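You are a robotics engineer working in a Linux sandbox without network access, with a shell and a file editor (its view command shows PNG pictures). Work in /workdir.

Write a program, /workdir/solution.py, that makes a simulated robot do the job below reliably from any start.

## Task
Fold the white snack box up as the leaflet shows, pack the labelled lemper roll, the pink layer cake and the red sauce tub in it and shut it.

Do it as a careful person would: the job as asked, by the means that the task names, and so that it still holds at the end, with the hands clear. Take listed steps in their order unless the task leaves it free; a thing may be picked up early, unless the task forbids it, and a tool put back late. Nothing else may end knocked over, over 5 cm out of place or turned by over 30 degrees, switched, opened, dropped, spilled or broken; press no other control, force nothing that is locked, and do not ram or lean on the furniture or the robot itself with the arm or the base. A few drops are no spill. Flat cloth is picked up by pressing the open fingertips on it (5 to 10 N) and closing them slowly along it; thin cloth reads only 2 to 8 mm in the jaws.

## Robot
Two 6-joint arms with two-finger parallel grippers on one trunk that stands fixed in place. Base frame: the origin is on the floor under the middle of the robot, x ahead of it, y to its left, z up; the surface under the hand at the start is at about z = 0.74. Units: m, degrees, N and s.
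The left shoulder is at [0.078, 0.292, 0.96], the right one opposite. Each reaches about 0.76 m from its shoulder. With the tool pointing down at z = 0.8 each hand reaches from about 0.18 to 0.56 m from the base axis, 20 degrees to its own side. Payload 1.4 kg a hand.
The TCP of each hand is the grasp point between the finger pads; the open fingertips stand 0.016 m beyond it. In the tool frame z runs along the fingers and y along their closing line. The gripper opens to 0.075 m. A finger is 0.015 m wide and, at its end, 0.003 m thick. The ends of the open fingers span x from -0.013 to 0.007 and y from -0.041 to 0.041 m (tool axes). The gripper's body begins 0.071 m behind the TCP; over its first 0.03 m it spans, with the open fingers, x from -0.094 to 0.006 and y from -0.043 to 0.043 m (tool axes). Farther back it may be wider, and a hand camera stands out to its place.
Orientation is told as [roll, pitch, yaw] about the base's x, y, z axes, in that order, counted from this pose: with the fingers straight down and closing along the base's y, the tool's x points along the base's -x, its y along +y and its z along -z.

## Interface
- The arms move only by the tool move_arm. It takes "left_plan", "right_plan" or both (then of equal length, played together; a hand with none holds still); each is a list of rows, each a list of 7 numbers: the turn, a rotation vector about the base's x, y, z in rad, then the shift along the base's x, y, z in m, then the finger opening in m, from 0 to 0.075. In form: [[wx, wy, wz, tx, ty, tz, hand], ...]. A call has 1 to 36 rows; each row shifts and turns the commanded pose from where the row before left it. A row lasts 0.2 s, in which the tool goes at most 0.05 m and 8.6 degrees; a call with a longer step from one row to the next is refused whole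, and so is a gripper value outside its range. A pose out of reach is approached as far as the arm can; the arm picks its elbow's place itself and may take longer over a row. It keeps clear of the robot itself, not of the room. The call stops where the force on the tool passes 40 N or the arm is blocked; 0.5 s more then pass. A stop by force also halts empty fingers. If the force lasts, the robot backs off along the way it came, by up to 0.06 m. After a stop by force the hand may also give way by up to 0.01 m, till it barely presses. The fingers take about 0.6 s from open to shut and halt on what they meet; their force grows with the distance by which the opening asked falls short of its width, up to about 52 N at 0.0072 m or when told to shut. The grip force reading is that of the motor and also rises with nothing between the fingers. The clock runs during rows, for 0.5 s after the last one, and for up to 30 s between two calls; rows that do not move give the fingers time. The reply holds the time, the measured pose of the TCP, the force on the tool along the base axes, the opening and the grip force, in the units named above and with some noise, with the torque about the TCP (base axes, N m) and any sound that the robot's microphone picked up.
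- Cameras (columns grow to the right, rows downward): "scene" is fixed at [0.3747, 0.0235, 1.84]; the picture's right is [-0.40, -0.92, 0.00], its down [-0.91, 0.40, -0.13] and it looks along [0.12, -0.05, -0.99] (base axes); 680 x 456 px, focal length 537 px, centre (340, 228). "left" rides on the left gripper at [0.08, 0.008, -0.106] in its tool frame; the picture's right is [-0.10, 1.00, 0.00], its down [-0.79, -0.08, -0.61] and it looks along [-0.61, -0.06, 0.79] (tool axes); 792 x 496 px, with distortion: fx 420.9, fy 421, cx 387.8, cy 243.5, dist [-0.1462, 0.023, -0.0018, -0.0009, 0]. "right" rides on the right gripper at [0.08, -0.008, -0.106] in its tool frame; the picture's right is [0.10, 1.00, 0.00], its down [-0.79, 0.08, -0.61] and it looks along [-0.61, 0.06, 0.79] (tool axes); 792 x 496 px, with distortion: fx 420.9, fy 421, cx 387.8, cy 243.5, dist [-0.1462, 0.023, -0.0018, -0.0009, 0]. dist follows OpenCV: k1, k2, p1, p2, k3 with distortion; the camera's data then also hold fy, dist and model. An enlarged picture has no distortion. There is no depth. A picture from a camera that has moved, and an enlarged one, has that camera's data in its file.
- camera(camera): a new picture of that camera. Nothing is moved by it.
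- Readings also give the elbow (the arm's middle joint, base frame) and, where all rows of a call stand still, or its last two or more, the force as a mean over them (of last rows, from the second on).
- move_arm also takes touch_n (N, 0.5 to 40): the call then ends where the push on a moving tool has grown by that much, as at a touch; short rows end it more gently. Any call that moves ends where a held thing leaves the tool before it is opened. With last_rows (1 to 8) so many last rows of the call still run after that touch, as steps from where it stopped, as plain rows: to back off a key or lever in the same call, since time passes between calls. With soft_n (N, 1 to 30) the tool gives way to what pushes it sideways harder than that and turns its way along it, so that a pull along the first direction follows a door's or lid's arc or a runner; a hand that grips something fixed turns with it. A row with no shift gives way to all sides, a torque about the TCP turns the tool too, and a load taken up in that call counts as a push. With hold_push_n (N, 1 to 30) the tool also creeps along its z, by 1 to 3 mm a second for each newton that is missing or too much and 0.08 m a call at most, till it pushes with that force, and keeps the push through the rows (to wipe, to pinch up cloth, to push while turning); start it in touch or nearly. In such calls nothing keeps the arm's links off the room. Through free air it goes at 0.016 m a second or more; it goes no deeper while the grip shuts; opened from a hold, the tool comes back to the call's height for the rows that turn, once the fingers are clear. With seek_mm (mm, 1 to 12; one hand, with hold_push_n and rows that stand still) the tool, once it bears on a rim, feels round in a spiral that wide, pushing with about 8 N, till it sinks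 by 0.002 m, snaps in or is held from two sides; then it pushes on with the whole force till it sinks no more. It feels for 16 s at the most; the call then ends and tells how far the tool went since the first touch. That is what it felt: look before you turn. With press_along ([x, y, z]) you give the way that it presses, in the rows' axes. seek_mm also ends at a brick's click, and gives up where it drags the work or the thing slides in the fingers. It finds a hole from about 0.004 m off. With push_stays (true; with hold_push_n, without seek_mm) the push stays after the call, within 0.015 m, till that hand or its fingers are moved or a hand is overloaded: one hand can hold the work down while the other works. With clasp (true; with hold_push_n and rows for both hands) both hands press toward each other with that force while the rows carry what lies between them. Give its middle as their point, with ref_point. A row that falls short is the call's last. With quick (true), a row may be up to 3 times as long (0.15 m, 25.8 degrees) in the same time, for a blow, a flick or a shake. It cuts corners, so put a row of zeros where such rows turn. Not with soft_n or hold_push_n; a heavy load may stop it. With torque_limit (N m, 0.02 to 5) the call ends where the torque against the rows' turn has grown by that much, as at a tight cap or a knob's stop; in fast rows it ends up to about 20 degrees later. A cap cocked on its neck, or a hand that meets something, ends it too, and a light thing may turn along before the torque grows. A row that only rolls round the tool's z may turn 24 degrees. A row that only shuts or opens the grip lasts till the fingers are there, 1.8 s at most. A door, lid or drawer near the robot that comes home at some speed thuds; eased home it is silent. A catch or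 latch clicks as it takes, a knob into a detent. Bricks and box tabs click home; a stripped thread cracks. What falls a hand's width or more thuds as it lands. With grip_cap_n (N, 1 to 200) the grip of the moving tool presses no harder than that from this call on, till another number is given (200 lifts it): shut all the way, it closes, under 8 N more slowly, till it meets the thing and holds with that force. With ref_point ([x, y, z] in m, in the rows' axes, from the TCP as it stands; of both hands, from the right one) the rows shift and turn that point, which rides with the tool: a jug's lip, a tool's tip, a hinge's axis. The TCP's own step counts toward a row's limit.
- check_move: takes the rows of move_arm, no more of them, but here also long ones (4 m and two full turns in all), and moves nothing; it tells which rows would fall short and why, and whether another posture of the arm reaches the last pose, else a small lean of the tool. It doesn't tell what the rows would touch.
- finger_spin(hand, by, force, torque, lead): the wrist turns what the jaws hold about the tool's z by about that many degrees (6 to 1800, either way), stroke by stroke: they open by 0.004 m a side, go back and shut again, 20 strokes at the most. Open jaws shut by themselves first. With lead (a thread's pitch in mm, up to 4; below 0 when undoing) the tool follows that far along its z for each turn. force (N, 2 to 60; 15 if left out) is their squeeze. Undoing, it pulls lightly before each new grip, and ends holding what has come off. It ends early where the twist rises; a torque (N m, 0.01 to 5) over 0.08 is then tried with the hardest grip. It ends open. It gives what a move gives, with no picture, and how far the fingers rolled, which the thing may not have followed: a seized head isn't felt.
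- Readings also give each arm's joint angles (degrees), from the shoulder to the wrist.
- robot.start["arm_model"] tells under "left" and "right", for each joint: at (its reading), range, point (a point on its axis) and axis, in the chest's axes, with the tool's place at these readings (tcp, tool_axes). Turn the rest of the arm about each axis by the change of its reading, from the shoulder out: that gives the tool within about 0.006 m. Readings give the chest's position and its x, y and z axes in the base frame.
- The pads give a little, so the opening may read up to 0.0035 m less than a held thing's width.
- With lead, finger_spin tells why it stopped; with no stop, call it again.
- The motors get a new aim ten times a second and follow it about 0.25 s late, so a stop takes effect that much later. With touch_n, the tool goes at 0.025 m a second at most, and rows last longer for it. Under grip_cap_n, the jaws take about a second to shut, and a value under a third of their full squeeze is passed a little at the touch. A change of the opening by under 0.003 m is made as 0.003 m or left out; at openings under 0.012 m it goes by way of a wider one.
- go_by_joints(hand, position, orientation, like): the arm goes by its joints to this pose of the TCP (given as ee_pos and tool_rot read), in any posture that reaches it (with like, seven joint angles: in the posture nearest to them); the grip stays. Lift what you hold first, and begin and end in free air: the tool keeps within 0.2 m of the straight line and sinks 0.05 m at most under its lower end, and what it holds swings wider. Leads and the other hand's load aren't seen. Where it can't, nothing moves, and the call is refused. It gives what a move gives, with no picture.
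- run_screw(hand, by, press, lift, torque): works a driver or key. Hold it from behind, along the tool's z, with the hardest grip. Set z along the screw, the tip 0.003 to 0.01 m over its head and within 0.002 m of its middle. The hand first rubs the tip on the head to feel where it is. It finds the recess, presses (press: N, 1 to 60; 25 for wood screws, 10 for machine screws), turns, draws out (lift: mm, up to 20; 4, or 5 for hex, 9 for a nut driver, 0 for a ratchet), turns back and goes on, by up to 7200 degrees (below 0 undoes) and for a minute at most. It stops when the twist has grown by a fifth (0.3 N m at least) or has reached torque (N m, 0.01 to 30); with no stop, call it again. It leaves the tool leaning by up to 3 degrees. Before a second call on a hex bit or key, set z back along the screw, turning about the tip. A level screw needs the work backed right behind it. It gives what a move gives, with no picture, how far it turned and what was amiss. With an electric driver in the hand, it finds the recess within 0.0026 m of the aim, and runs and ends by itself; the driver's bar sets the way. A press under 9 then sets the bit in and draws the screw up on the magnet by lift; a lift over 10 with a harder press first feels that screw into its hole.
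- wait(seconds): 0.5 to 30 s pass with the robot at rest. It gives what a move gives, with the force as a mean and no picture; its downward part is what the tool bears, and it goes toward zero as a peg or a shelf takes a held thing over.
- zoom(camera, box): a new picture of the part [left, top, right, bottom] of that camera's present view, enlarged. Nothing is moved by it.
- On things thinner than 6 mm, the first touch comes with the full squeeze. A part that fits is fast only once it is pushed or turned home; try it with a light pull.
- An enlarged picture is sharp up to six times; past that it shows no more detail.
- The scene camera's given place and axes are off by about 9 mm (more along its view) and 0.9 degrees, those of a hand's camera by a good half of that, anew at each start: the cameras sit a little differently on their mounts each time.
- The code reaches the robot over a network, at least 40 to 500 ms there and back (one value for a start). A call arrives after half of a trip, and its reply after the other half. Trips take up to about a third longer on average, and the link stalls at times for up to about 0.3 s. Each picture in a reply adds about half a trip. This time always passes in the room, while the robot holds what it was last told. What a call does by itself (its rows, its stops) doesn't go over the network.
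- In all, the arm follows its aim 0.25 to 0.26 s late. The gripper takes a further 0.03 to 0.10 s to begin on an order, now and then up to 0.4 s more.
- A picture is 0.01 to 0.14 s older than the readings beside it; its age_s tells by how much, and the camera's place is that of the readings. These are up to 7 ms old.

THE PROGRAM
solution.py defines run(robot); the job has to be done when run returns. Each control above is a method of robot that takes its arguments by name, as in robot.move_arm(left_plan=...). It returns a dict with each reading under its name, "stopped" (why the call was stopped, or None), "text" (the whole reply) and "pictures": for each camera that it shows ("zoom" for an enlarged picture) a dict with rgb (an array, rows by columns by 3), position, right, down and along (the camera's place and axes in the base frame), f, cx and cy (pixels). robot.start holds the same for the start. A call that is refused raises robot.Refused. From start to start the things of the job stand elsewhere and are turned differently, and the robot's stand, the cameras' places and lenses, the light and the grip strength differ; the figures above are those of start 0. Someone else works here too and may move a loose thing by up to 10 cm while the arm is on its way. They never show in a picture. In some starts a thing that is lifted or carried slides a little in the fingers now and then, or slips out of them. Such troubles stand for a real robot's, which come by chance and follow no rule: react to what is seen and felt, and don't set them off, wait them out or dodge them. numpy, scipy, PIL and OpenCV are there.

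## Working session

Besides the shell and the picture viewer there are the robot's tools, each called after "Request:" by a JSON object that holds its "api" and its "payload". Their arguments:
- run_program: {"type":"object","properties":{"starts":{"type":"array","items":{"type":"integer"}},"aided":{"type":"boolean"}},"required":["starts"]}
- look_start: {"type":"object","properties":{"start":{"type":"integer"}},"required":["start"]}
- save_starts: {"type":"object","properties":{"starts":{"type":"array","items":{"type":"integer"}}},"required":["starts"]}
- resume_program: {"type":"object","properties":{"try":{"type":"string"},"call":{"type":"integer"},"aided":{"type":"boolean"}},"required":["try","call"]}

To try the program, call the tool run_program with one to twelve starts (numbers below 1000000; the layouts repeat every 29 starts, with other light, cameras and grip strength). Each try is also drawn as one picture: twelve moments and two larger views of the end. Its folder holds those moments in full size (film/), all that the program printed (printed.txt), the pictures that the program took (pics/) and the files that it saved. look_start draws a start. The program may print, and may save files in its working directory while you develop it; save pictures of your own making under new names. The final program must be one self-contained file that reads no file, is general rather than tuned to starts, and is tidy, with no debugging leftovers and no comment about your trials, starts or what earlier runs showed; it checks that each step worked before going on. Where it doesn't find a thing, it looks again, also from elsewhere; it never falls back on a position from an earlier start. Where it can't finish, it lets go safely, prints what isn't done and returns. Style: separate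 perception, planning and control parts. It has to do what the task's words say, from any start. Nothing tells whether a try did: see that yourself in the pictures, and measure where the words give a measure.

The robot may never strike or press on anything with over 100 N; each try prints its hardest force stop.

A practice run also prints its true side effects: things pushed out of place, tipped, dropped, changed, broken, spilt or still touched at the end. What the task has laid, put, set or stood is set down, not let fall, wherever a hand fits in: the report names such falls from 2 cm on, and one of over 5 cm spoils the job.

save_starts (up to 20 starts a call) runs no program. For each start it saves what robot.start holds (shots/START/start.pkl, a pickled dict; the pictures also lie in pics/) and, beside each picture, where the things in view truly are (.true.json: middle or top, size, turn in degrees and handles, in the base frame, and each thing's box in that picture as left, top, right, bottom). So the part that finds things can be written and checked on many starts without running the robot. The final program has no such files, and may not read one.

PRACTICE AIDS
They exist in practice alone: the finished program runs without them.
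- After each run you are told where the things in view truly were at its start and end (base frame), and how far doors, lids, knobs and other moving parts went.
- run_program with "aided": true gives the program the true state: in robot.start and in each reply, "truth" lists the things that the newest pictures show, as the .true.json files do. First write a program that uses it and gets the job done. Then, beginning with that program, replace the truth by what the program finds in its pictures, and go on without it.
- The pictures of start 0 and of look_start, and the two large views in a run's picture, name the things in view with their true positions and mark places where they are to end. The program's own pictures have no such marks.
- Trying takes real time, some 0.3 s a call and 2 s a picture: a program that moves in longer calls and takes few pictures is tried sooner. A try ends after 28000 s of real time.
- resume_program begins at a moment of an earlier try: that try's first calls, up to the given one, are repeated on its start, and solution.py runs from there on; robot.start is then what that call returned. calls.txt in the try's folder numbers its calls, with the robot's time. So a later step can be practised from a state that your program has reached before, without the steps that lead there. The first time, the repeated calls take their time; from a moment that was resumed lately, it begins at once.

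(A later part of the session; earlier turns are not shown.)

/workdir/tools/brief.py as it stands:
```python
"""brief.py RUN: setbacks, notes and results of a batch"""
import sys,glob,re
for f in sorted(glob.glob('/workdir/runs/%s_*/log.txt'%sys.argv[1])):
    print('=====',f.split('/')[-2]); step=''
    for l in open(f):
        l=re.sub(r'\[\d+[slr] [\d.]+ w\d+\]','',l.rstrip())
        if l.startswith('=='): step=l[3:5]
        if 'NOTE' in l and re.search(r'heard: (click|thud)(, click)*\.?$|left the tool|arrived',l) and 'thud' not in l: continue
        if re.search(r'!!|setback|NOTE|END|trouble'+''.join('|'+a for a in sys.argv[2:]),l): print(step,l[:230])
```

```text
truly, parts that move: white snack box back wall turns from 90 (shut) to 0 (open) degrees: -0 at the start, -0 to 138.8 on the way, 91.2 at the end; white snack box right back ear turns from 90 (shut) to 0 (open) degrees: 0 at the start, -1.1 to 115.5 on the way, 89.5 at the end; white snack box right outer wall turns from 90 (shut) to 0 (open) degrees: -0 at the start, -0 to 90.4 on the way, 89.6 at the end; white snack box lid turns from 90 (shut) to 0 (open) degrees: -0 at the start, -4.6 to 91 on the way, 91 at the end; white snack box right wall top turns from 90 (shut) to 0 (open) degrees: -0 at the start, -0 to 90.7 on the way, 88.5 at the end; white snack box right lid wing turns from 90 (shut) to 0 (open) degrees: 0 at the start, 0 to 172 on the way, 93.1 at the end; white snack box front wall turns from 90 (shut) to 0 (open) degrees: 0 at the start, -4.3 to 116.8 on the way, 89.2 at the end; white snack box left back ear turns from 90 (shut) to 0 (open) degrees: 0 at the start, -2.9 to 91.6 on the way, 89.6 at the end
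ok | setbacks 0 | lid=91.0 flap=88.6

start 20: the program ran to its end; ended at 700 s after 408 calls; force stops 0; side effects: none; picture: runs/105_start20/film.png
truly, at the start (base frame, m): white snack box middle [0.429, -0.056, 0.741], turned -113.0 degrees; labelled lemper roll middle [0.552, 0.339, 0.757], turned 153.0 degrees; white snack box inside top [0.433, -0.057, 0.743], turned -113.0 degrees; pink layer cake middle [0.463, 0.274, 0.751], turned 41.0 degrees; red sauce tub middle [0.489, -0.52, 0.753], turned -9.0 degrees; white snack box left front ear middle [0.392, 0.093, 0.741], turned to -0.0 degrees (shut 90.0, open 0.0); white snack box right front ear middle [0.296, -0.132, 0.741], turned to -0.0 degrees (shut 90.0, open 0.0); white snack box left wall top middle [0.494, 0.098, 0.741], turned to 0.0 degrees (shut 90.0, open 0.0); white snack box left inner wall middle [0.508, 0.13, 0.741], turned to 0.0 degrees (shut 90.0, open 0.0); white snack box left outer wall middle [0.48, 0.065, 0.741], turned to 0.0 degrees (shut 90.0, open 0.0); white snack box right outer wall middle [0.378, -0.176, 0.741], turned to 0.0 degrees (shut 90.0, open 0.0); white snack box right wall top middle [0.363, -0.209, 0.741], turned to 0.0 degrees (shut 90.0, open 0.0); white snack box front wall middle [0.343, -0.019, 0.741], turned to 0.0 degrees (shut 90.0, open 0.0); white snack box right inner wall middle [0.35, -0.242, 0.741], turned to 0.0 degrees (shut 90.0, open 0.0); white snack box right back ear middle [0.466, -0.205, 0.741], turned to 0.0 degrees (shut 90.0, open 0.0); white snack box left back ear middle [0.562, 0.021, 0.741], turned to 0.0 degrees (shut 90.0, open 0.0)
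truly, at the end (base frame, m): white snack box middle [0.428, 0.005, 0.741], turned -88.0 degrees; white snack box left wall top middle [0.425, 0.1, 0.807], turned to 89.0 degrees (shut 90.0, open 0.0); white snack box left front ear middle [0.39, 0.099, 0.773], turned to 89.5 degrees (shut 90.0, open 0.0); white snack box left outer wall middle [0.425, 0.103, 0.774], turned to 89.6 degrees (shut 90.0, open 0.0); white snack box left inner wall middle [0.425, 0.096, 0.775], turned to 90.3 degrees (shut 90.0, open 0.0); white snack box left lid wing middle [0.425, 0.092, 0.78], turned to 89.5 degrees (shut 90.0, open 0.0); white snack box right wall top middle [0.431, -0.09, 0.807], turned to 87.9 degrees (shut 90.0, open 0.0); white snack box right lid wing middle [0.431, -0.082, 0.78], turned to 91.5 degrees (shut 90.0, open 0.0); white snack box right outer wall middle [0.431, -0.094, 0.774], turned to 89.6 degrees (shut 90.0, open 0.0); white snack box right inner wall middle [0.431, -0.087, 0.775], turned to 91.5 degrees (shut 90.0, open 0.0); white snack box lid middle [0.428, 0.005, 0.804], turned to 91.0 degrees (shut 90.0, open 0.0); white snack box front wall middle [0.366, 0.003, 0.774], turned to 89.2 degrees (shut 90.0, open 0.0); white snack box tuck flap middle [0.369, 0.003, 0.773], turned to 88.6 degrees (shut 90.0, open 0.0)
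truly, parts that move: white snack box left front ear turns from 90 (shut) to 0 (open) degrees: -0 at the start, -0 to 91.8 on the way, 89.5 at the end; white snack box right front ear turns from 90 (shut) to 0 (open) degrees: -0 at the start, -0 to 92.9 on the way, 89.5 at the end; white snack box left wall top turns from 90 (shut) to 0 (open) degrees: 0 at the start, 0 to 91.2 on the way, 89 at the end; white snack box left inner wall turns from 90 (shut) to 0 (open) degrees: 0 at the start, 0 to 109.8 on the way, 90.3 at the end; white snack box left outer wall turns from 90 (shut) to 0 (open) degrees: 0 at the start, -1.9 to 90 on the way, 89.6 at the end; white snack box right outer wall turns from 90 (shut) to 0 (open) degrees: 0 at the start, 0 to 90.3 on the way, 89.6 at the end; white snack box right wall top turns from 90 (shut) to 0 (open) degrees: 0 at the start, -0.1 to 90.4 on the way, 87.9 at the end; white snack box front wall turns from 90 (shut) to 0 (open) degrees: 0 at the start, -4 to 117.1 on the way, 89.2 at the end
ok | setbacks 1 | lid=91.0 flap=88.6?

start 113: the program ran to its end; ended at 825 s after 374 calls; force stops 0; side effects: none; picture: runs/105_start113/film.png
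truly, at the start (base frame, m): white snack box middle [0.392, -0.144, 0.741], turned -100.0 degrees; labelled lemper roll middle [0.442, 0.226, 0.757], turned 92.0 degrees; white snack box inside top [0.396, -0.144, 0.743], turned -100.0 degrees; pink layer cake middle [0.619, 0.158, 0.751], turned 97.0 degrees; red sauce tub middle [0.482, -0.462, 0.753], turned 95.0 degrees; white snack box front wall middle [0.299, -0.128, 0.741], turned to 0.0 degrees (shut 90.0, open 0.0); white snack box right outer wall middle [0.37, -0.273, 0.741], turned to 0.0 degrees (shut 90.0, open 0.0); white snack box right front ear middle [0.28, -0.249, 0.741], turned to -0.0 degrees (shut 90.0, open 0.0); white snack box right wall top middle [0.364, -0.308, 0.741], turned to 0.0 degrees (shut 90.0, open 0.0); white snack box back wall middle [0.485, -0.16, 0.741], turned to -0.0 degrees (shut 90.0, open 0.0); white snack box right back ear middle [0.463, -0.28, 0.741], turned to 0.0 degrees (shut 90.0, open 0.0); white snack box right inner wall middle [0.358, -0.343, 0.741], turned to 0.0 degrees (shut 90.0, open 0.0); white snack box left front ear middle [0.321, -0.007, 0.741], turned to -0.0 degrees (shut 90.0, open 0.0); white snack box left outer wall middle [0.414, -0.015, 0.741], turned to 0.0 degrees (shut 90.0, open 0.0); white snack box left back ear middle [0.504, -0.039, 0.741], turned to 0.0 degrees (shut 90.0, open 0.0); white snack box left wall top middle [0.42, 0.021, 0.741], turned to 0.0 degrees (shut 90.0, open 0.0)
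truly, at the end (base frame, m): white snack box middle [0.421, -0.009, 0.741], turned -89.0 degrees; white snack box left wall top middle [0.419, 0.086, 0.807], turned to 89.3 degrees (shut 90.0, open 0.0); white snack box left front ear middle [0.385, 0.086, 0.773], turned to 89.5 degrees (shut 90.0, open 0.0); white snack box right wall top middle [0.423, -0.104, 0.807], turned to 88.1 degrees (shut 90.0, open 0.0); white snack box right front ear middle [0.389, -0.104, 0.773], turned to 89.5 degrees (shut 90.0, open 0.0); white snack box left outer wall middle [0.419, 0.09, 0.774], turned to 89.6 degrees (shut 90.0, open 0.0); white snack box right outer wall middle [0.423, -0.107, 0.774], turned to 89.6 degrees (shut 90.0, open 0.0); white snack box left inner wall middle [0.42, 0.083, 0.775], turned to 90.1 degrees (shut 90.0, open 0.0); white snack box left lid wing middle [0.42, 0.077, 0.78], turned to 92.3 degrees (shut 90.0, open 0.0); white snack box right inner wall middle [0.423, -0.1, 0.775], turned to 91.3 degrees (shut 90.0, open 0.0); white snack box right lid wing middle [0.423, -0.095, 0.78], turned to 91.7 degrees (shut 90.0, open 0.0); white snack box front wall middle [0.359, -0.01, 0.774], turned to 89.2 degrees (shut 90.0, open 0.0); white snack box tuck flap middle [0.362, -0.01, 0.773], turned to 88.6 degrees (shut 90.0, open 0.0); white snack box lid middle [0.421, -0.009, 0.804], turned to 91.1 degrees (shut 90.0, open 0.0)
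truly, parts that move: white snack box front wall turns from 90 (shut) to 0 (open) degrees: 0 at the start, -4.2 to 117.4 on the way, 89.2 at the end; white snack box right outer wall turns from 90 (shut) to 0 (open) degrees: 0 at the start, 0 to 90.3 on the way, 89.6 at the end; white snack box right front ear turns from 90 (shut) to 0 (open) degrees: -0 at the start, -0 to 91.2 on the way, 89.5 at the end; white snack box right wall top turns from 90 (shut) to 0 (open) degrees: 0 at the start, 0 to 90.9 on the way, 88.1 at the end; white snack box back wall turns from 90 (shut) to 0 (open) degrees: -0 at the start, -0 to 138.8 on the way, 91.2 at the end; white snack box right back ear turns from 90 (shut) to 0 (open) degrees: 0 at the start, 0 to 120 on the way, 89.5 at the end; white snack box right inner wall turns from 90 (shut) to 0 (open) degrees: 0 at the start, 0 to 113.4 on the way, 91.3 at the end; white snack box left front ear turns from 90 (shut) to 0 (open) degrees: -0 at the start, -0 to 91.4 on the way, 89.5 at the end
ok | setbacks 0 | lid=91.1? flap=88.6?

start 114: the program ran to its end; ended at 682 s after 352 calls; force stops 0; side effects: none; picture: runs/105_start114/film.png
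truly, at the start (base frame, m): white snack box middle [0.463, -0.175, 0.741], turned -132.0 degrees; labelled lemper roll middle [0.467, 0.205, 0.757], turned 39.0 degrees; white snack box inside top [0.465, -0.177, 0.743], turned -132.0 degrees; pink layer cake middle [0.49, 0.307, 0.751], turned 168.0 degrees; red sauce tub middle [0.527, -0.486, 0.753], turned 107.0 degrees; white snack box right front ear middle [0.312, -0.204, 0.741], turned to -0.0 degrees (shut 90.0, open 0.0); white snack box right outer wall middle [0.375, -0.272, 0.741], turned to 0.0 degrees (shut 90.0, open 0.0); white snack box right wall top middle [0.351, -0.299, 0.741], turned to 0.0 degrees (shut 90.0, open 0.0); white snack box right inner wall middle [0.328, -0.325, 0.741], turned to 0.0 degrees (shut 90.0, open 0.0); white snack box front wall middle [0.393, -0.112, 0.741], turned to 0.0 degrees (shut 90.0, open 0.0); white snack box right back ear middle [0.45, -0.328, 0.741], turned to 0.0 degrees (shut 90.0, open 0.0); white snack box back wall middle [0.533, -0.237, 0.741], turned to -0.0 degrees (shut 90.0, open 0.0); white snack box left front ear middle [0.475, -0.022, 0.741], turned to -0.0 degrees (shut 90.0, open 0.0); white snack box left outer wall middle [0.55, -0.077, 0.741], turned to 0.0 degrees (shut 90.0, open 0.0); white snack box right lid wing middle [0.528, -0.382, 0.741], turned to 0.0 degrees (shut 90.0, open 0.0); white snack box lid middle [0.601, -0.299, 0.741], turned to -0.0 degrees (shut 90.0, open 0.0)
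truly, at the end (base frame, m): white snack box middle [0.427, 0.01, 0.741], turned -85.0 degrees; white snack box left wall top middle [0.419, 0.105, 0.807], turned to 88.2 degrees (shut 90.0, open 0.0); white snack box left front ear middle [0.384, 0.101, 0.773], turned to 89.5 degrees (shut 90.0, open 0.0); white snack box right front ear middle [0.401, -0.088, 0.773], turned to 89.5 degrees (shut 90.0, open 0.0); white snack box right wall top middle [0.436, -0.085, 0.807], turned to 88.2 degrees (shut 90.0, open 0.0); white snack box left outer wall middle [0.418, 0.108, 0.774], turned to 89.6 degrees (shut 90.0, open 0.0); white snack box left inner wall middle [0.419, 0.101, 0.775], turned to 91.1 degrees (shut 90.0, open 0.0); white snack box left lid wing middle [0.42, 0.096, 0.78], turned to 90.2 degrees (shut 90.0, open 0.0); white snack box right outer wall middle [0.436, -0.088, 0.774], turned to 89.6 degrees (shut 90.0, open 0.0); white snack box right inner wall middle [0.435, -0.081, 0.775], turned to 91.1 degrees (shut 90.0, open 0.0); white snack box right lid wing middle [0.435, -0.076, 0.78], turned to 91.8 degrees (shut 90.0, open 0.0); white snack box front wall middle [0.365, 0.004, 0.774], turned to 89.2 degrees (shut 90.0, open 0.0); white snack box tuck flap middle [0.368, 0.004, 0.773], turned to 88.6 degrees (shut 90.0, open 0.0)
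truly, parts that move: white snack box right front ear turns from 90 (shut) to 0 (open) degrees: -0 at the start, -0 to 91.6 on the way, 89.5 at the end; white snack box right outer wall turns from 90 (shut) to 0 (open) degrees: 0 at the start, 0 to 90.3 on the way, 89.6 at the end; white snack box right wall top turns from 90 (shut) to 0 (open) degrees: 0 at the start, -0.1 to 90.6 on the way, 88.2 at the end; white snack box right inner wall turns from 90 (shut) to 0 (open) degrees: 0 at the start, 0 to 117.6 on the way, 91.1 at the end; white snack box front wall turns from 90 (shut) to 0 (open) degrees: 0 at the start, -4.2 to 117.2 on the way, 89.2 at the end; white snack box right back ear turns from 90 (shut) to 0 (open) degrees: 0 at the start, -1.4 to 119.3 on the way, 89.5 at the end; white snack box back wall turns from 90 (shut) to 0 (open) degrees: -0 at the start, -0 to 138.8 on the way, 91.2 at the end; white snack box left front ear turns from 90 (shut) to 0 (open) degrees: -0 at the start, -0.1 to 91.3 on the way, 89.5 at the end
ok | setbacks 1 | lid=91.1? flap=88.6?

start 169: the program ran to its end; ended at 761 s after 449 calls; force stops 1, the hardest at 40 N; side effects: none; picture: runs/105_start169/film.png
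truly, at the start (base frame, m): white snack box middle [0.46, -0.228, 0.741], turned -72.0 degrees; labelled lemper roll middle [0.509, 0.155, 0.757], turned 0.0 degrees; white snack box inside top [0.464, -0.226, 0.743], turned -72.0 degrees; pink layer cake middle [0.685, 0.034, 0.751], turned -47.0 degrees; red sauce tub middle [0.491, -0.54, 0.753], turned 104.0 degrees; white snack box front wall middle [0.371, -0.257, 0.741], turned to 0.0 degrees (shut 90.0, open 0.0); white snack box right front ear middle [0.41, -0.373, 0.741], turned to -0.0 degrees (shut 90.0, open 0.0); white snack box left front ear middle [0.334, -0.14, 0.741], turned to -0.0 degrees (shut 90.0, open 0.0); white snack box right outer wall middle [0.501, -0.352, 0.741], turned to 0.0 degrees (shut 90.0, open 0.0); white snack box left outer wall middle [0.42, -0.103, 0.741], turned to 0.0 degrees (shut 90.0, open 0.0); white snack box right wall top middle [0.512, -0.386, 0.741], turned to 0.0 degrees (shut 90.0, open 0.0); white snack box left wall top middle [0.409, -0.069, 0.741], turned to 0.0 degrees (shut 90.0, open 0.0); white snack box back wall middle [0.55, -0.199, 0.741], turned to -0.0 degrees (shut 90.0, open 0.0); white snack box right inner wall middle [0.523, -0.42, 0.741], turned to 0.0 degrees (shut 90.0, open 0.0); white snack box left inner wall middle [0.398, -0.035, 0.741], turned to 0.0 degrees (shut 90.0, open 0.0); white snack box right back ear middle [0.586, -0.316, 0.741], turned to 0.0 degrees (shut 90.0, open 0.0)
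truly, at the end (base frame, m): white snack box middle [0.421, 0.025, 0.741], turned -85.0 degrees; white snack box left wall top middle [0.413, 0.12, 0.807], turned to 88.6 degrees (shut 90.0, open 0.0); white snack box left front ear middle [0.379, 0.117, 0.773], turned to 89.5 degrees (shut 90.0, open 0.0); white snack box left outer wall middle [0.413, 0.123, 0.774], turned to 89.6 degrees (shut 90.0, open 0.0); white snack box right wall top middle [0.43, -0.07, 0.807], turned to 88.3 degrees (shut 90.0, open 0.0); white snack box left inner wall middle [0.413, 0.116, 0.775], turned to 90.7 degrees (shut 90.0, open 0.0); white snack box left lid wing middle [0.414, 0.111, 0.78], turned to 90.5 degrees (shut 90.0, open 0.0); white snack box right outer wall middle [0.43, -0.073, 0.774], turned to 89.6 degrees (shut 90.0, open 0.0); white snack box right inner wall middle [0.429, -0.066, 0.775], turned to 91.0 degrees (shut 90.0, open 0.0); white snack box right lid wing middle [0.429, -0.061, 0.78], turned to 91.6 degrees (shut 90.0, open 0.0); white snack box front wall middle [0.36, 0.019, 0.774], turned to 89.2 degrees (shut 90.0, open 0.0); white snack box tuck flap middle [0.363, 0.02, 0.773], turned to 88.6 degrees (shut 90.0, open 0.0); white snack box lid middle [0.422, 0.025, 0.804], turned to 91.0 degrees (shut 90.0, open 0.0)
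truly, parts that move: white snack box front wall turns from 90 (shut) to 0 (open) degrees: 0 at the start, -3 to 116.4 on the way, 89.2 at the end; white snack box right front ear turns from 90 (shut) to 0 (open) degrees: -0 at the start, -0.1 to 91.1 on the way, 89.5 at the end; white snack box left front ear turns from 90 (shut) to 0 (open) degrees: -0 at the start, -0 to 91.4 on the way, 89.5 at the end; white snack box right outer wall turns from 90 (shut) to 0 (open) degrees: 0 at the start, -2.3 to 90.2 on the way, 89.6 at the end; white snack box left outer wall turns from 90 (shut) to 0 (open) degrees: 0 at the start, -0.6 to 90.4 on the way, 89.6 at the end; white snack box right wall top turns from 90 (shut) to 0 (open) degrees: 0 at the start, 0 to 91.1 on the way, 88.3 at the end; white snack box left wall top turns from 90 (shut) to 0 (open) degrees: 0 at the start, -0.1 to 90.8 on the way, 88.6 at the end; white snack box back wall turns from 90 (shut) to 0 (open) degrees: -0 at the start, -0 to 139.8 on the way, 91.2 at the end
ok | setbacks 1 | lid=91.0? flap=88.6?

start 177: the program ran to its end; ended at 743 s after 366 calls; force stops 0; side effects: none; picture: runs/105_start177/film.png
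truly, at the start (base frame, m): white snack box middle [0.321, -0.121, 0.741], turned -111.0 degrees; labelled lemper roll middle [0.46, 0.319, 0.757], turned -119.0 degrees; white snack box inside top [0.325, -0.122, 0.743], turned -111.0 degrees; pink layer cake middle [0.229, 0.192, 0.751], turned -141.0 degrees; red sauce tub middle [0.331, -0.39, 0.753], turned 122.0 degrees; white snack box left inner wall middle [0.395, 0.067, 0.741], turned to 0.0 degrees (shut 90.0, open 0.0); white snack box left front ear middle [0.28, 0.027, 0.741], turned to -0.0 degrees (shut 90.0, open 0.0); white snack box left wall top middle [0.382, 0.034, 0.741], turned to 0.0 degrees (shut 90.0, open 0.0); white snack box left outer wall middle [0.369, 0.001, 0.741], turned to 0.0 degrees (shut 90.0, open 0.0); white snack box right outer wall middle [0.273, -0.243, 0.741], turned to 0.0 degrees (shut 90.0, open 0.0); white snack box left back ear middle [0.452, -0.041, 0.741], turned to 0.0 degrees (shut 90.0, open 0.0); white snack box right wall top middle [0.26, -0.276, 0.741], turned to 0.0 degrees (shut 90.0, open 0.0); white snack box right front ear middle [0.19, -0.201, 0.741], turned to -0.0 degrees (shut 90.0, open 0.0); white snack box front wall middle [0.234, -0.087, 0.741], turned to 0.0 degrees (shut 90.0, open 0.0); white snack box right back ear middle [0.363, -0.269, 0.741], turned to 0.0 degrees (shut 90.0, open 0.0); white snack box right inner wall middle [0.247, -0.309, 0.741], turned to 0.0 degrees (shut 90.0, open 0.0)
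truly, at the end (base frame, m): white snack box middle [0.44, 0.008, 0.741], turned -88.0 degrees; white snack box left wall top middle [0.436, 0.103, 0.807], turned to 87.1 degrees (shut 90.0, open 0.0); white snack box left front ear middle [0.402, 0.101, 0.773], turned to 89.5 degrees (shut 90.0, open 0.0); white snack box right wall top middle [0.444, -0.087, 0.807], turned to 88.0 degrees (shut 90.0, open 0.0); white snack box right front ear middle [0.409, -0.089, 0.773], turned to 89.5 degrees (shut 90.0, open 0.0); white snack box left outer wall middle [0.436, 0.106, 0.774], turned to 89.6 degrees (shut 90.0, open 0.0); white snack box right outer wall middle [0.444, -0.091, 0.774], turned to 89.6 degrees (shut 90.0, open 0.0); white snack box left inner wall middle [0.436, 0.099, 0.775], turned to 92.2 degrees (shut 90.0, open 0.0); white snack box right inner wall middle [0.443, -0.084, 0.775], turned to 91.4 degrees (shut 90.0, open 0.0); white snack box left lid wing middle [0.437, 0.094, 0.78], turned to 92.2 degrees (shut 90.0, open 0.0); white snack box right lid wing middle [0.444, -0.078, 0.78], turned to 93.1 degrees (shut 90.0, open 0.0); white snack box front wall middle [0.378, 0.005, 0.774], turned to 89.2 degrees (shut 90.0, open 0.0); white snack box tuck flap middle [0.381, 0.005, 0.773], turned to 88.6 degrees (shut 90.0, open 0.0)
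truly, parts that move: white snack box left inner wall turns from 90 (shut) to 0 (open) degrees: 0 at the start, 0 to 110.3 on the way, 92.2 at the end; white snack box left front ear turns from 90 (shut) to 0 (open) degrees: -0 at the start, -0.2 to 91.5 on the way, 89.5 at the end; white snack box left wall top turns from 90 (shut) to 0 (open) degrees: 0 at the start, 0 to 90.9 on the way, 87.1 at the end; white snack box left outer wall turns from 90 (shut) to 0 (open) degrees: 0 at the start, -1.7 to 90.1 on the way, 89.6 at the end; white snack box right outer wall turns from 90 (shut) to 0 (open) degrees: 0 at the start, 0 to 90.3 on the way, 89.6 at the end; white snack box left back ear turns from 90 (shut) to 0 (open) degrees: 0 at the start, -3 to 106.6 on the way, 89.6 at the end; white snack box right wall top turns from 90 (shut) to 0 (open) degrees: 0 at the start, -0.1 to 90.5 on the way, 88 at the end; white snack box right front ear turns from 90 (shut) to 0 (open) degrees: -0 at the start, -0 to 91.4 on the way, 89.5 at the end
ok | setbacks 1 | lid=91.0? flap=88.6?

start 178: the program ran to its end; ended at 695 s after 352 calls; force stops 0; side effects: none; picture: runs/105_start178/film.png
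truly, at the start (base frame, m): white snack box middle [0.437, -0.146, 0.741], turned -152.0 degrees; labelled lemper roll middle [0.506, 0.13, 0.757], turned 96.0 degrees; white snack box inside top [0.439, -0.149, 0.743], turned -152.0 degrees; pink layer cake middle [0.65, 0.2, 0.751], turned -111.0 degrees; red sauce tub middle [0.35, -0.476, 0.753], turned -108.0 degrees; white snack box right wall top middle [0.29, -0.223, 0.741], turned to 0.0 degrees (shut 90.0, open 0.0); white snack box right inner wall middle [0.259, -0.24, 0.741], turned to 0.0 degrees (shut 90.0, open 0.0); white snack box right outer wall middle [0.321, -0.207, 0.741], turned to 0.0 degrees (shut 90.0, open 0.0); white snack box right back ear middle [0.372, -0.285, 0.741], turned to 0.0 degrees (shut 90.0, open 0.0); white snack box right front ear middle [0.286, -0.121, 0.741], turned to -0.0 degrees (shut 90.0, open 0.0); white snack box right lid wing middle [0.426, -0.363, 0.741], turned to 0.0 degrees (shut 90.0, open 0.0); white snack box back wall middle [0.481, -0.229, 0.741], turned to -0.0 degrees (shut 90.0, open 0.0); white snack box front wall middle [0.394, -0.063, 0.741], turned to 0.0 degrees (shut 90.0, open 0.0); white snack box lid middle [0.524, -0.311, 0.741], turned to -0.0 degrees (shut 90.0, open 0.0); white snack box tuck flap middle [0.566, -0.389, 0.741], turned to -0.0 degrees (shut 90.0, open 0.0); white snack box left back ear middle [0.589, -0.171, 0.741], turned to 0.0 degrees (shut 90.0, open 0.0)
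truly, at the end (base frame, m): white snack box middle [0.418, 0.015, 0.741], turned -86.0 degrees; white snack box left wall top middle [0.41, 0.11, 0.807], turned to 88.0 degrees (shut 90.0, open 0.0); white snack box left outer wall middle [0.41, 0.113, 0.774], turned to 89.6 degrees (shut 90.0, open 0.0); white snack box right front ear middle [0.39, -0.083, 0.773], turned to 89.5 degrees (shut 90.0, open 0.0); white snack box left inner wall middle [0.411, 0.106, 0.775], turned to 91.4 degrees (shut 90.0, open 0.0); white snack box right wall top middle [0.425, -0.08, 0.807], turned to 88.2 degrees (shut 90.0, open 0.0); white snack box left lid wing middle [0.411, 0.101, 0.78], turned to 92.0 degrees (shut 90.0, open 0.0); white snack box right outer wall middle [0.425, -0.084, 0.774], turned to 89.6 degrees (shut 90.0, open 0.0); white snack box right inner wall middle [0.424, -0.077, 0.775], turned to 91.1 degrees (shut 90.0, open 0.0); white snack box right lid wing middle [0.425, -0.072, 0.78], turned to 91.5 degrees (shut 90.0, open 0.0); white snack box front wall middle [0.356, 0.01, 0.774], turned to 89.2 degrees (shut 90.0, open 0.0); white snack box tuck flap middle [0.359, 0.01, 0.773], turned to 88.5 degrees (shut 90.0, open 0.0); white snack box lid middle [0.418, 0.015, 0.804], turned to 91.1 degrees (shut 90.0, open 0.0)
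truly, parts that move: white snack box right wall top turns from 90 (shut) to 0 (open) degrees: 0 at the start, 0 to 90.7 on the way, 88.2 at the end; white snack box right inner wall turns from 90 (shut) to 0 (open) degrees: 0 at the start, 0 to 121.8 on the way, 91.1 at the end; white snack box right outer wall turns from 90 (shut) to 0 (open) degrees: 0 at the start, 0 to 90.4 on the way, 89.6 at the end; white snack box right back ear turns from 90 (shut) to 0 (open) degrees: 0 at the start, -1.5 to 115 on the way, 89.5 at the end; white snack box right front ear turns from 90 (shut) to 0 (open) degrees: -0 at the start, -0 to 91.3 on the way, 89.5 at the end; white snack box right lid wing turns from 90 (shut) to 0 (open) degrees: 0 at the start, 0 to 172 on the way, 91.5 at the end; white snack box back wall turns from 90 (shut) to 0 (open) degrees: -0 at the start, -0 to 138.7 on the way, 91.1 at the end; white snack box front wall turns from 90 (shut) to 0 (open) degrees: 0 at the start, -3.9 to 117.3 on the way, 89.2 at the end
ok | setbacks 0 | lid=91.1? flap=88.5

start 179: the program ran to its end; ended at 706 s after 355 calls; force stops 1, the hardest at 40 N; side effects: none; picture: runs/105_start179/film.png
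truly, at the start (base frame, m): white snack box middle [0.445, -0.192, 0.741], turned -10.0 degrees; labelled lemper roll middle [0.243, 0.081, 0.757], turned -167.0 degrees; white snack box inside top [0.446, -0.188, 0.743], turned -10.0 degrees; pink layer cake middle [0.246, 0.202, 0.751], turned -154.0 degrees; red sauce tub middle [0.401, -0.572, 0.753], turned 132.0 degrees; white snack box left lid wing middle [0.369, 0.012, 0.741], turned to 0.0 degrees (shut 90.0, open 0.0); white snack box left front ear middle [0.308, -0.261, 0.741], turned to -0.0 degrees (shut 90.0, open 0.0); white snack box left back ear middle [0.341, -0.079, 0.741], turned to 0.0 degrees (shut 90.0, open 0.0); white snack box left wall top middle [0.281, -0.162, 0.741], turned to 0.0 degrees (shut 90.0, open 0.0); white snack box left outer wall middle [0.316, -0.169, 0.741], turned to 0.0 degrees (shut 90.0, open 0.0); white snack box left inner wall middle [0.246, -0.156, 0.741], turned to 0.0 degrees (shut 90.0, open 0.0); white snack box front wall middle [0.429, -0.284, 0.741], turned to 0.0 degrees (shut 90.0, open 0.0); white snack box lid middle [0.478, -0.008, 0.741], turned to -0.0 degrees (shut 90.0, open 0.0); white snack box back wall middle [0.462, -0.099, 0.741], turned to -0.0 degrees (shut 90.0, open 0.0); white snack box tuck flap middle [0.493, 0.079, 0.741], turned to -0.0 degrees (shut 90.0, open 0.0); white snack box right front ear middle [0.55, -0.304, 0.741], turned to -0.0 degrees (shut 90.0, open 0.0)
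truly, at the end (base frame, m): white snack box middle [0.437, 0.003, 0.741], turned -88.0 degrees; white snack box left wall top middle [0.434, 0.098, 0.807], turned to 87.1 degrees (shut 90.0, open 0.0); white snack box left front ear middle [0.4, 0.097, 0.773], turned to 89.5 degrees (shut 90.0, open 0.0); white snack box right front ear middle [0.406, -0.093, 0.773], turned to 89.5 degrees (shut 90.0, open 0.0); white snack box right wall top middle [0.44, -0.092, 0.807], turned to 88.4 degrees (shut 90.0, open 0.0); white snack box left outer wall middle [0.434, 0.101, 0.774], turned to 89.6 degrees (shut 90.0, open 0.0); white snack box left inner wall middle [0.434, 0.094, 0.775], turned to 92.3 degrees (shut 90.0, open 0.0); white snack box right outer wall middle [0.441, -0.096, 0.774], turned to 89.6 degrees (shut 90.0, open 0.0); white snack box left lid wing middle [0.435, 0.09, 0.78], turned to 90.3 degrees (shut 90.0, open 0.0); white snack box right inner wall middle [0.44, -0.089, 0.775], turned to 91.0 degrees (shut 90.0, open 0.0); white snack box right lid wing middle [0.441, -0.084, 0.78], turned to 90.7 degrees (shut 90.0, open 0.0); white snack box front wall middle [0.375, 0.001, 0.774], turned to 89.2 degrees (shut 90.0, open 0.0); white snack box tuck flap middle [0.378, 0.001, 0.773], turned to 88.6 degrees (shut 90.0, open 0.0)
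truly, parts that move: white snack box left lid wing turns from 90 (shut) to 0 (open) degrees: 0 at the start, 0 to 172 on the way, 90.3 at the end; white snack box left front ear turns from 90 (shut) to 0 (open) degrees: -0 at the start, -0 to 91.2 on the way, 89.5 at the end; white snack box left back ear turns from 90 (shut) to 0 (open) degrees: 0 at the start, -1.4 to 116.7 on the way, 89.6 at the end; white snack box left wall top turns from 90 (shut) to 0 (open) degrees: 0 at the start, 0 to 90.4 on the way, 87.1 at the end; white snack box left outer wall turns from 90 (shut) to 0 (open) degrees: 0 at the start, -1.8 to 90.4 on the way, 89.6 at the end; white snack box left inner wall turns from 90 (shut) to 0 (open) degrees: 0 at the start, 0 to 121.2 on the way, 92.3 at the end; white snack box front wall turns from 90 (shut) to 0 (open) degrees: 0 at the start, -4.4 to 117.4 on the way, 89.2 at the end; white snack box lid turns from 90 (shut) to 0 (open) degrees: -0 at the start, -4.7 to 91.1 on the way, 91 at the end
ok | setbacks 0 | lid=91.0? flap=88.6?

start 185: the program ran to its end; ended at 713 s after 371 calls; force stops 0; side effects: none; picture: runs/105_start185/film.png
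truly, at the start (base frame, m): white snack box middle [0.472, -0.197, 0.741], turned -94.0 degrees; labelled lemper roll middle [0.706, 0.162, 0.757], turned 50.0 degrees; white snack box inside top [0.476, -0.197, 0.743], turned -94.0 degrees; pink layer cake middle [0.44, 0.25, 0.751], turned 176.0 degrees; red sauce tub middle [0.369, -0.499, 0.753], turned -14.0 degrees; white snack box front wall middle [0.379, -0.19, 0.741], turned to 0.0 degrees (shut 90.0, open 0.0); white snack box right front ear middle [0.371, -0.312, 0.741], turned to -0.0 degrees (shut 90.0, open 0.0); white snack box left front ear middle [0.389, -0.068, 0.741], turned to -0.0 degrees (shut 90.0, open 0.0); white snack box right outer wall middle [0.462, -0.327, 0.741], turned to 0.0 degrees (shut 90.0, open 0.0); white snack box right wall top middle [0.46, -0.363, 0.741], turned to 0.0 degrees (shut 90.0, open 0.0); white snack box left inner wall middle [0.487, 0.005, 0.741], turned to 0.0 degrees (shut 90.0, open 0.0); white snack box left wall top middle [0.485, -0.03, 0.741], turned to 0.0 degrees (shut 90.0, open 0.0); white snack box right inner wall middle [0.457, -0.398, 0.741], turned to 0.0 degrees (shut 90.0, open 0.0); white snack box left outer wall middle [0.482, -0.066, 0.741], turned to 0.0 degrees (shut 90.0, open 0.0); white snack box back wall middle [0.566, -0.204, 0.741], turned to -0.0 degrees (shut 90.0, open 0.0); white snack box right back ear middle [0.555, -0.326, 0.741], turned to 0.0 degrees (shut 90.0, open 0.0)
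truly, at the end (base frame, m): white snack box middle [0.44, 0.008, 0.741], turned -87.0 degrees; white snack box left wall top middle [0.434, 0.103, 0.807], turned to 88.8 degrees (shut 90.0, open 0.0); white snack box right front ear middle [0.411, -0.089, 0.773], turned to 89.5 degrees (shut 90.0, open 0.0); white snack box right wall top middle [0.445, -0.087, 0.807], turned to 88.1 degrees (shut 90.0, open 0.0); white snack box left front ear middle [0.4, 0.101, 0.773], turned to 89.5 degrees (shut 90.0, open 0.0); white snack box left outer wall middle [0.434, 0.107, 0.774], turned to 89.6 degrees (shut 90.0, open 0.0); white snack box right outer wall middle [0.446, -0.09, 0.774], turned to 89.6 degrees (shut 90.0, open 0.0); white snack box left inner wall middle [0.435, 0.099, 0.775], turned to 90.6 degrees (shut 90.0, open 0.0); white snack box right inner wall middle [0.445, -0.083, 0.775], turned to 91.3 degrees (shut 90.0, open 0.0); white snack box left lid wing middle [0.435, 0.095, 0.78], turned to 91.1 degrees (shut 90.0, open 0.0); white snack box right lid wing middle [0.445, -0.078, 0.78], turned to 91.8 degrees (shut 90.0, open 0.0); white snack box front wall middle [0.378, 0.005, 0.774], turned to 89.2 degrees (shut 90.0, open 0.0); white snack box tuck flap middle [0.381, 0.005, 0.773], turned to 88.6 degrees (shut 90.0, open 0.0)
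truly, parts that move: white snack box front wall turns from 90 (shut) to 0 (open) degrees: 0 at the start, -3.6 to 116.9 on the way, 89.2 at the end; white snack box right front ear turns from 90 (shut) to 0 (open) degrees: -0 at the start, -0 to 91.7 on the way, 89.5 at the end; white snack box left front ear turns from 90 (shut) to 0 (open) degrees: -0 at the start, -0 to 91.2 on the way, 89.5 at the end; white snack box right outer wall turns from 90 (shut) to 0 (open) degrees: 0 at the start, -1.9 to 90.4 on the way, 89.6 at the end; white snack box right wall top turns from 90 (shut) to 0 (open) degrees: 0 at the start, 0 to 90.1 on the way, 88.1 at the end; white snack box left inner wall turns from 90 (shut) to 0 (open) degrees: 0 at the start, 0 to 109.9 on the way, 90.6 at the end; white snack box left wall top turns from 90 (shut) to 0 (open) degrees: 0 at the start, -0.1 to 91.3 on the way, 88.8 at the end; white snack box right inner wall turns from 90 (shut) to 0 (open) degrees: 0 at the start, 0 to 119.1 on the way, 91.3 at the end
ok | setbacks 0 | lid=91.0? flap=88.6?

start 191: the program ran to its end; ended at 728 s after 346 calls; force stops 1, the hardest at 40 N; side effects: none; picture: runs/105_start191/film.png
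truly, at the start (base frame, m): white snack box middle [0.577, -0.238, 0.741], turned 130.0 degrees; labelled lemper roll middle [0.681, 0.054, 0.757], turned 83.0 degrees; white snack box inside top [0.574, -0.24, 0.743], turned 130.0 degrees; pink layer cake middle [0.43, 0.071, 0.751], turned -123.0 degrees; red sauce tub middle [0.403, -0.547, 0.753], turned -168.0 degrees; white snack box right lid wing middle [0.362, -0.273, 0.741], turned to 0.0 degrees (shut 90.0, open 0.0); white snack box right back ear middle [0.427, -0.203, 0.741], turned to 0.0 degrees (shut 90.0, open 0.0); white snack box tuck flap middle [0.366, -0.415, 0.741], turned to -0.0 degrees (shut 90.0, open 0.0); white snack box lid middle [0.434, -0.358, 0.741], turned to -0.0 degrees (shut 90.0, open 0.0); white snack box back wall middle [0.505, -0.298, 0.741], turned to -0.0 degrees (shut 90.0, open 0.0); white snack box right wall top middle [0.47, -0.11, 0.741], turned to 0.0 degrees (shut 90.0, open 0.0); white snack box right outer wall middle [0.493, -0.137, 0.741], turned to 0.0 degrees (shut 90.0, open 0.0); white snack box right inner wall middle [0.447, -0.083, 0.741], turned to 0.0 degrees (shut 90.0, open 0.0); white snack box left lid wing middle [0.505, -0.443, 0.741], turned to 0.0 degrees (shut 90.0, open 0.0); white snack box left back ear middle [0.585, -0.391, 0.741], turned to 0.0 degrees (shut 90.0, open 0.0); white snack box right front ear middle [0.569, -0.084, 0.741], turned to -0.0 degrees (shut 90.0, open 0.0)
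truly, at the end (base frame, m): white snack box middle [0.436, -0.001, 0.741], turned -88.0 degrees; white snack box left wall top middle [0.432, 0.094, 0.807], turned to 86.6 degrees (shut 90.0, open 0.0); white snack box left front ear middle [0.398, 0.093, 0.773], turned to 89.5 degrees (shut 90.0, open 0.0); white snack box left outer wall middle [0.432, 0.098, 0.774], turned to 89.6 degrees (shut 90.0, open 0.0); white snack box left inner wall middle [0.433, 0.091, 0.775], turned to 92.8 degrees (shut 90.0, open 0.0); white snack box left lid wing middle [0.433, 0.086, 0.78], turned to 91.3 degrees (shut 90.0, open 0.0); white snack box right wall top middle [0.439, -0.096, 0.807], turned to 88.4 degrees (shut 90.0, open 0.0); white snack box right outer wall middle [0.439, -0.099, 0.774], turned to 89.6 degrees (shut 90.0, open 0.0); white snack box right inner wall middle [0.439, -0.092, 0.775], turned to 91.0 degrees (shut 90.0, open 0.0); white snack box right lid wing middle [0.439, -0.087, 0.78], turned to 92.5 degrees (shut 90.0, open 0.0); white snack box front wall middle [0.374, -0.003, 0.774], turned to 89.2 degrees (shut 90.0, open 0.0); white snack box tuck flap middle [0.377, -0.003, 0.773], turned to 88.5 degrees (shut 90.0, open 0.0); white snack box lid middle [0.436, -0.001, 0.804], turned to 91.1 degrees (shut 90.0, open 0.0)
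truly, parts that move: white snack box right lid wing turns from 90 (shut) to 0 (open) degrees: 0 at the start, 0 to 172 on the way, 92.5 at the end; white snack box right back ear turns from 90 (shut) to 0 (open) degrees: 0 at the start, -1.5 to 117.3 on the way, 89.6 at the end; white snack box tuck flap turns from 90 (shut) to 0 (open) degrees: -0 at the start, -0 to 134.5 on the way, 88.5 at the end; white snack box lid turns from 90 (shut) to 0 (open) degrees: -0 at the start, -4.5 to 91.1 on the way, 91.1 at the end; white snack box back wall turns from 90 (shut) to 0 (open) degrees: -0 at the start, -0 to 138.9 on the way, 91.1 at the end; white snack box right wall top turns from 90 (shut) to 0 (open) degrees: 0 at the start, -0.1 to 90.6 on the way, 88.4 at the end; white snack box right outer wall turns from 90 (shut) to 0 (open) degrees: 0 at the start, 0 to 90.3 on the way, 89.6 at the end; white snack box right inner wall turns from 90 (shut) to 0 (open) degrees: 0 at the start, 0 to 110.9 on the way, 91 at the end
ok | setbacks 0 | lid=91.1? flap=88.5?
```

```bash
cd /workdir; python3 tools/brief.py 105 "measured back" | grep -v END | cut -c1-190; grep -n "note(" src/*.py | wc -l; grep -n -B1 -A1 "self.note(" src/g_job.py | grep -B1 -A1 "setback\|trouble\|measured"
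```

```text
===== 105_start113
2  #181 measured back 67.4 true back=67.3? box d(4,10,-2) |
===== 105_start114
1  !! pick:2099 < move:2144 < move_aside:2178 < park:2171
1  #28 setback: the lemper roll is not where it was box d(-4,-4,1) |
2  #159 measured back 67.0 true back=67.0? box d(-5,-8,2) |
===== 105_start169
1  #66 trouble open [55.8, 75.0]
1  !! check_grip:2117 < move:2149 < move_aside:2178 < park:2171
1  #69 setback: the layer cake is not in the fingers r(97,-222,189)F(-0,0,0)o75 box d(-17,8,2) |
2  #227 measured back 67.5 true back=67.4? box d(-20,9,3) |
8    NOTE 273 stopped in row 1 (left hand): the force on the tool passed its limit at 40 N (the readings are from after the stop); the commanded pose is now the measured one
===== 105_start177
1  !! pick:2099 < move:2144 < move_aside:2178 < park:2171
1  #50 setback: the layer cake is not where it was r(-242,-135,62)F(-0,-1,-1)o69 box d(-10,10,1) |
2  #178 measured back 67.1 true back=66.9? box d(-15,8,1) |
===== 105_start178
2  #156 measured back 67.2 true back=67.3? box d(-5,-12,1) |
===== 105_start179
2  #158 measured back 67.2 true back=67.1? box d(-1,3,1) |
9    NOTE 221 stopped in row 2 (right hand): the force on the tool passed its limit at 40 N (the readings are from after the stop); the commanded pose is now the measured one
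===== 105_start185
2  #168 measured back 67.4 true back=67.3? box d(-13,7,1) |
===== 105_start191
2  #157 measured back 66.6 true back=66.7? box d(2,9,-1) |
9    NOTE 218 stopped in row 1 (left hand): the force on the tool passed its limit at 40 N (the readings are from after the stop); the commanded pose is now the measured one
===== 105_start20
2  #183 measured back 67.1 true back=67.1? box d(-2,3,-0) |
11 !! pick:2099 < move:2144 < pack:2207 < <lambda>:2524
11 #267 setback: the lemper roll is not where it was box d(2,3,-0) |
===== 105_start37
2  #167 measured back 67.5 true back=66.9? box d(-1,5,0) |
===== 105_start42
2  #231 measured back 66.9 true back=67.1? box d(-12,-4,1) |
===== 105_start97
1  !! pick:2099 < move:2144 < move_aside:2178 < park:2171
1  #62 setback: the layer cake is not where it was l(219,-237,49)F(-0,-0,-0)o75 box d(13,2,1) |
1  !! pick:2099 < move:2144 < move_aside:2178 < park:2171
1  #71 setback: the layer cake is not where it was l(179,-243,73)F(-0,-0,1)o75 box d(13,2,1) |
2  #196 measured back 67.5 true back=67.4? box d(-7,-15,2) |
5  !! check_bend:2043 < fold_ear:2371 < <lambda>:2519
5  #222 setback: a panel has sprung back to 44 degrees l(-54,-61,34)F(0,-0,-8)o2 r(92,5,78)F(2,-2,2)o0 box d(-13,-8,2) |
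5  !! check_bend:2043 < fold_ear:2371 < <lambda>:2519
5  #229 setback: a panel has sprung back to 43 degrees l(-54,-61,34)F(0,-0,-8)o2 r(93,3,77)F(1,-1,1)o0 box d(-12,-8,2) |
37
27-            except Setback as setback:
28:                self.note('setback: %s' % setback)
29-                self.clear_hands(keep_hold=left == tries - 1)
--
138-        angle = self.eyes.measure_bend(view, crease, 0, most)
139:        self.note('measured %s %s' % (crease, angle))
140-        if angle is not None and angle < least:
--
250-        except Setback:
251:            self.note('trouble')
252-            self.put_back(grip, stations)
--
602-        angle = self.eyes.measure_by_outline(self.eyes.view(hand), 'lid', 30, 92)
603:        self.note('measured lid %s' % angle)
604-        self.retire(hand)
```

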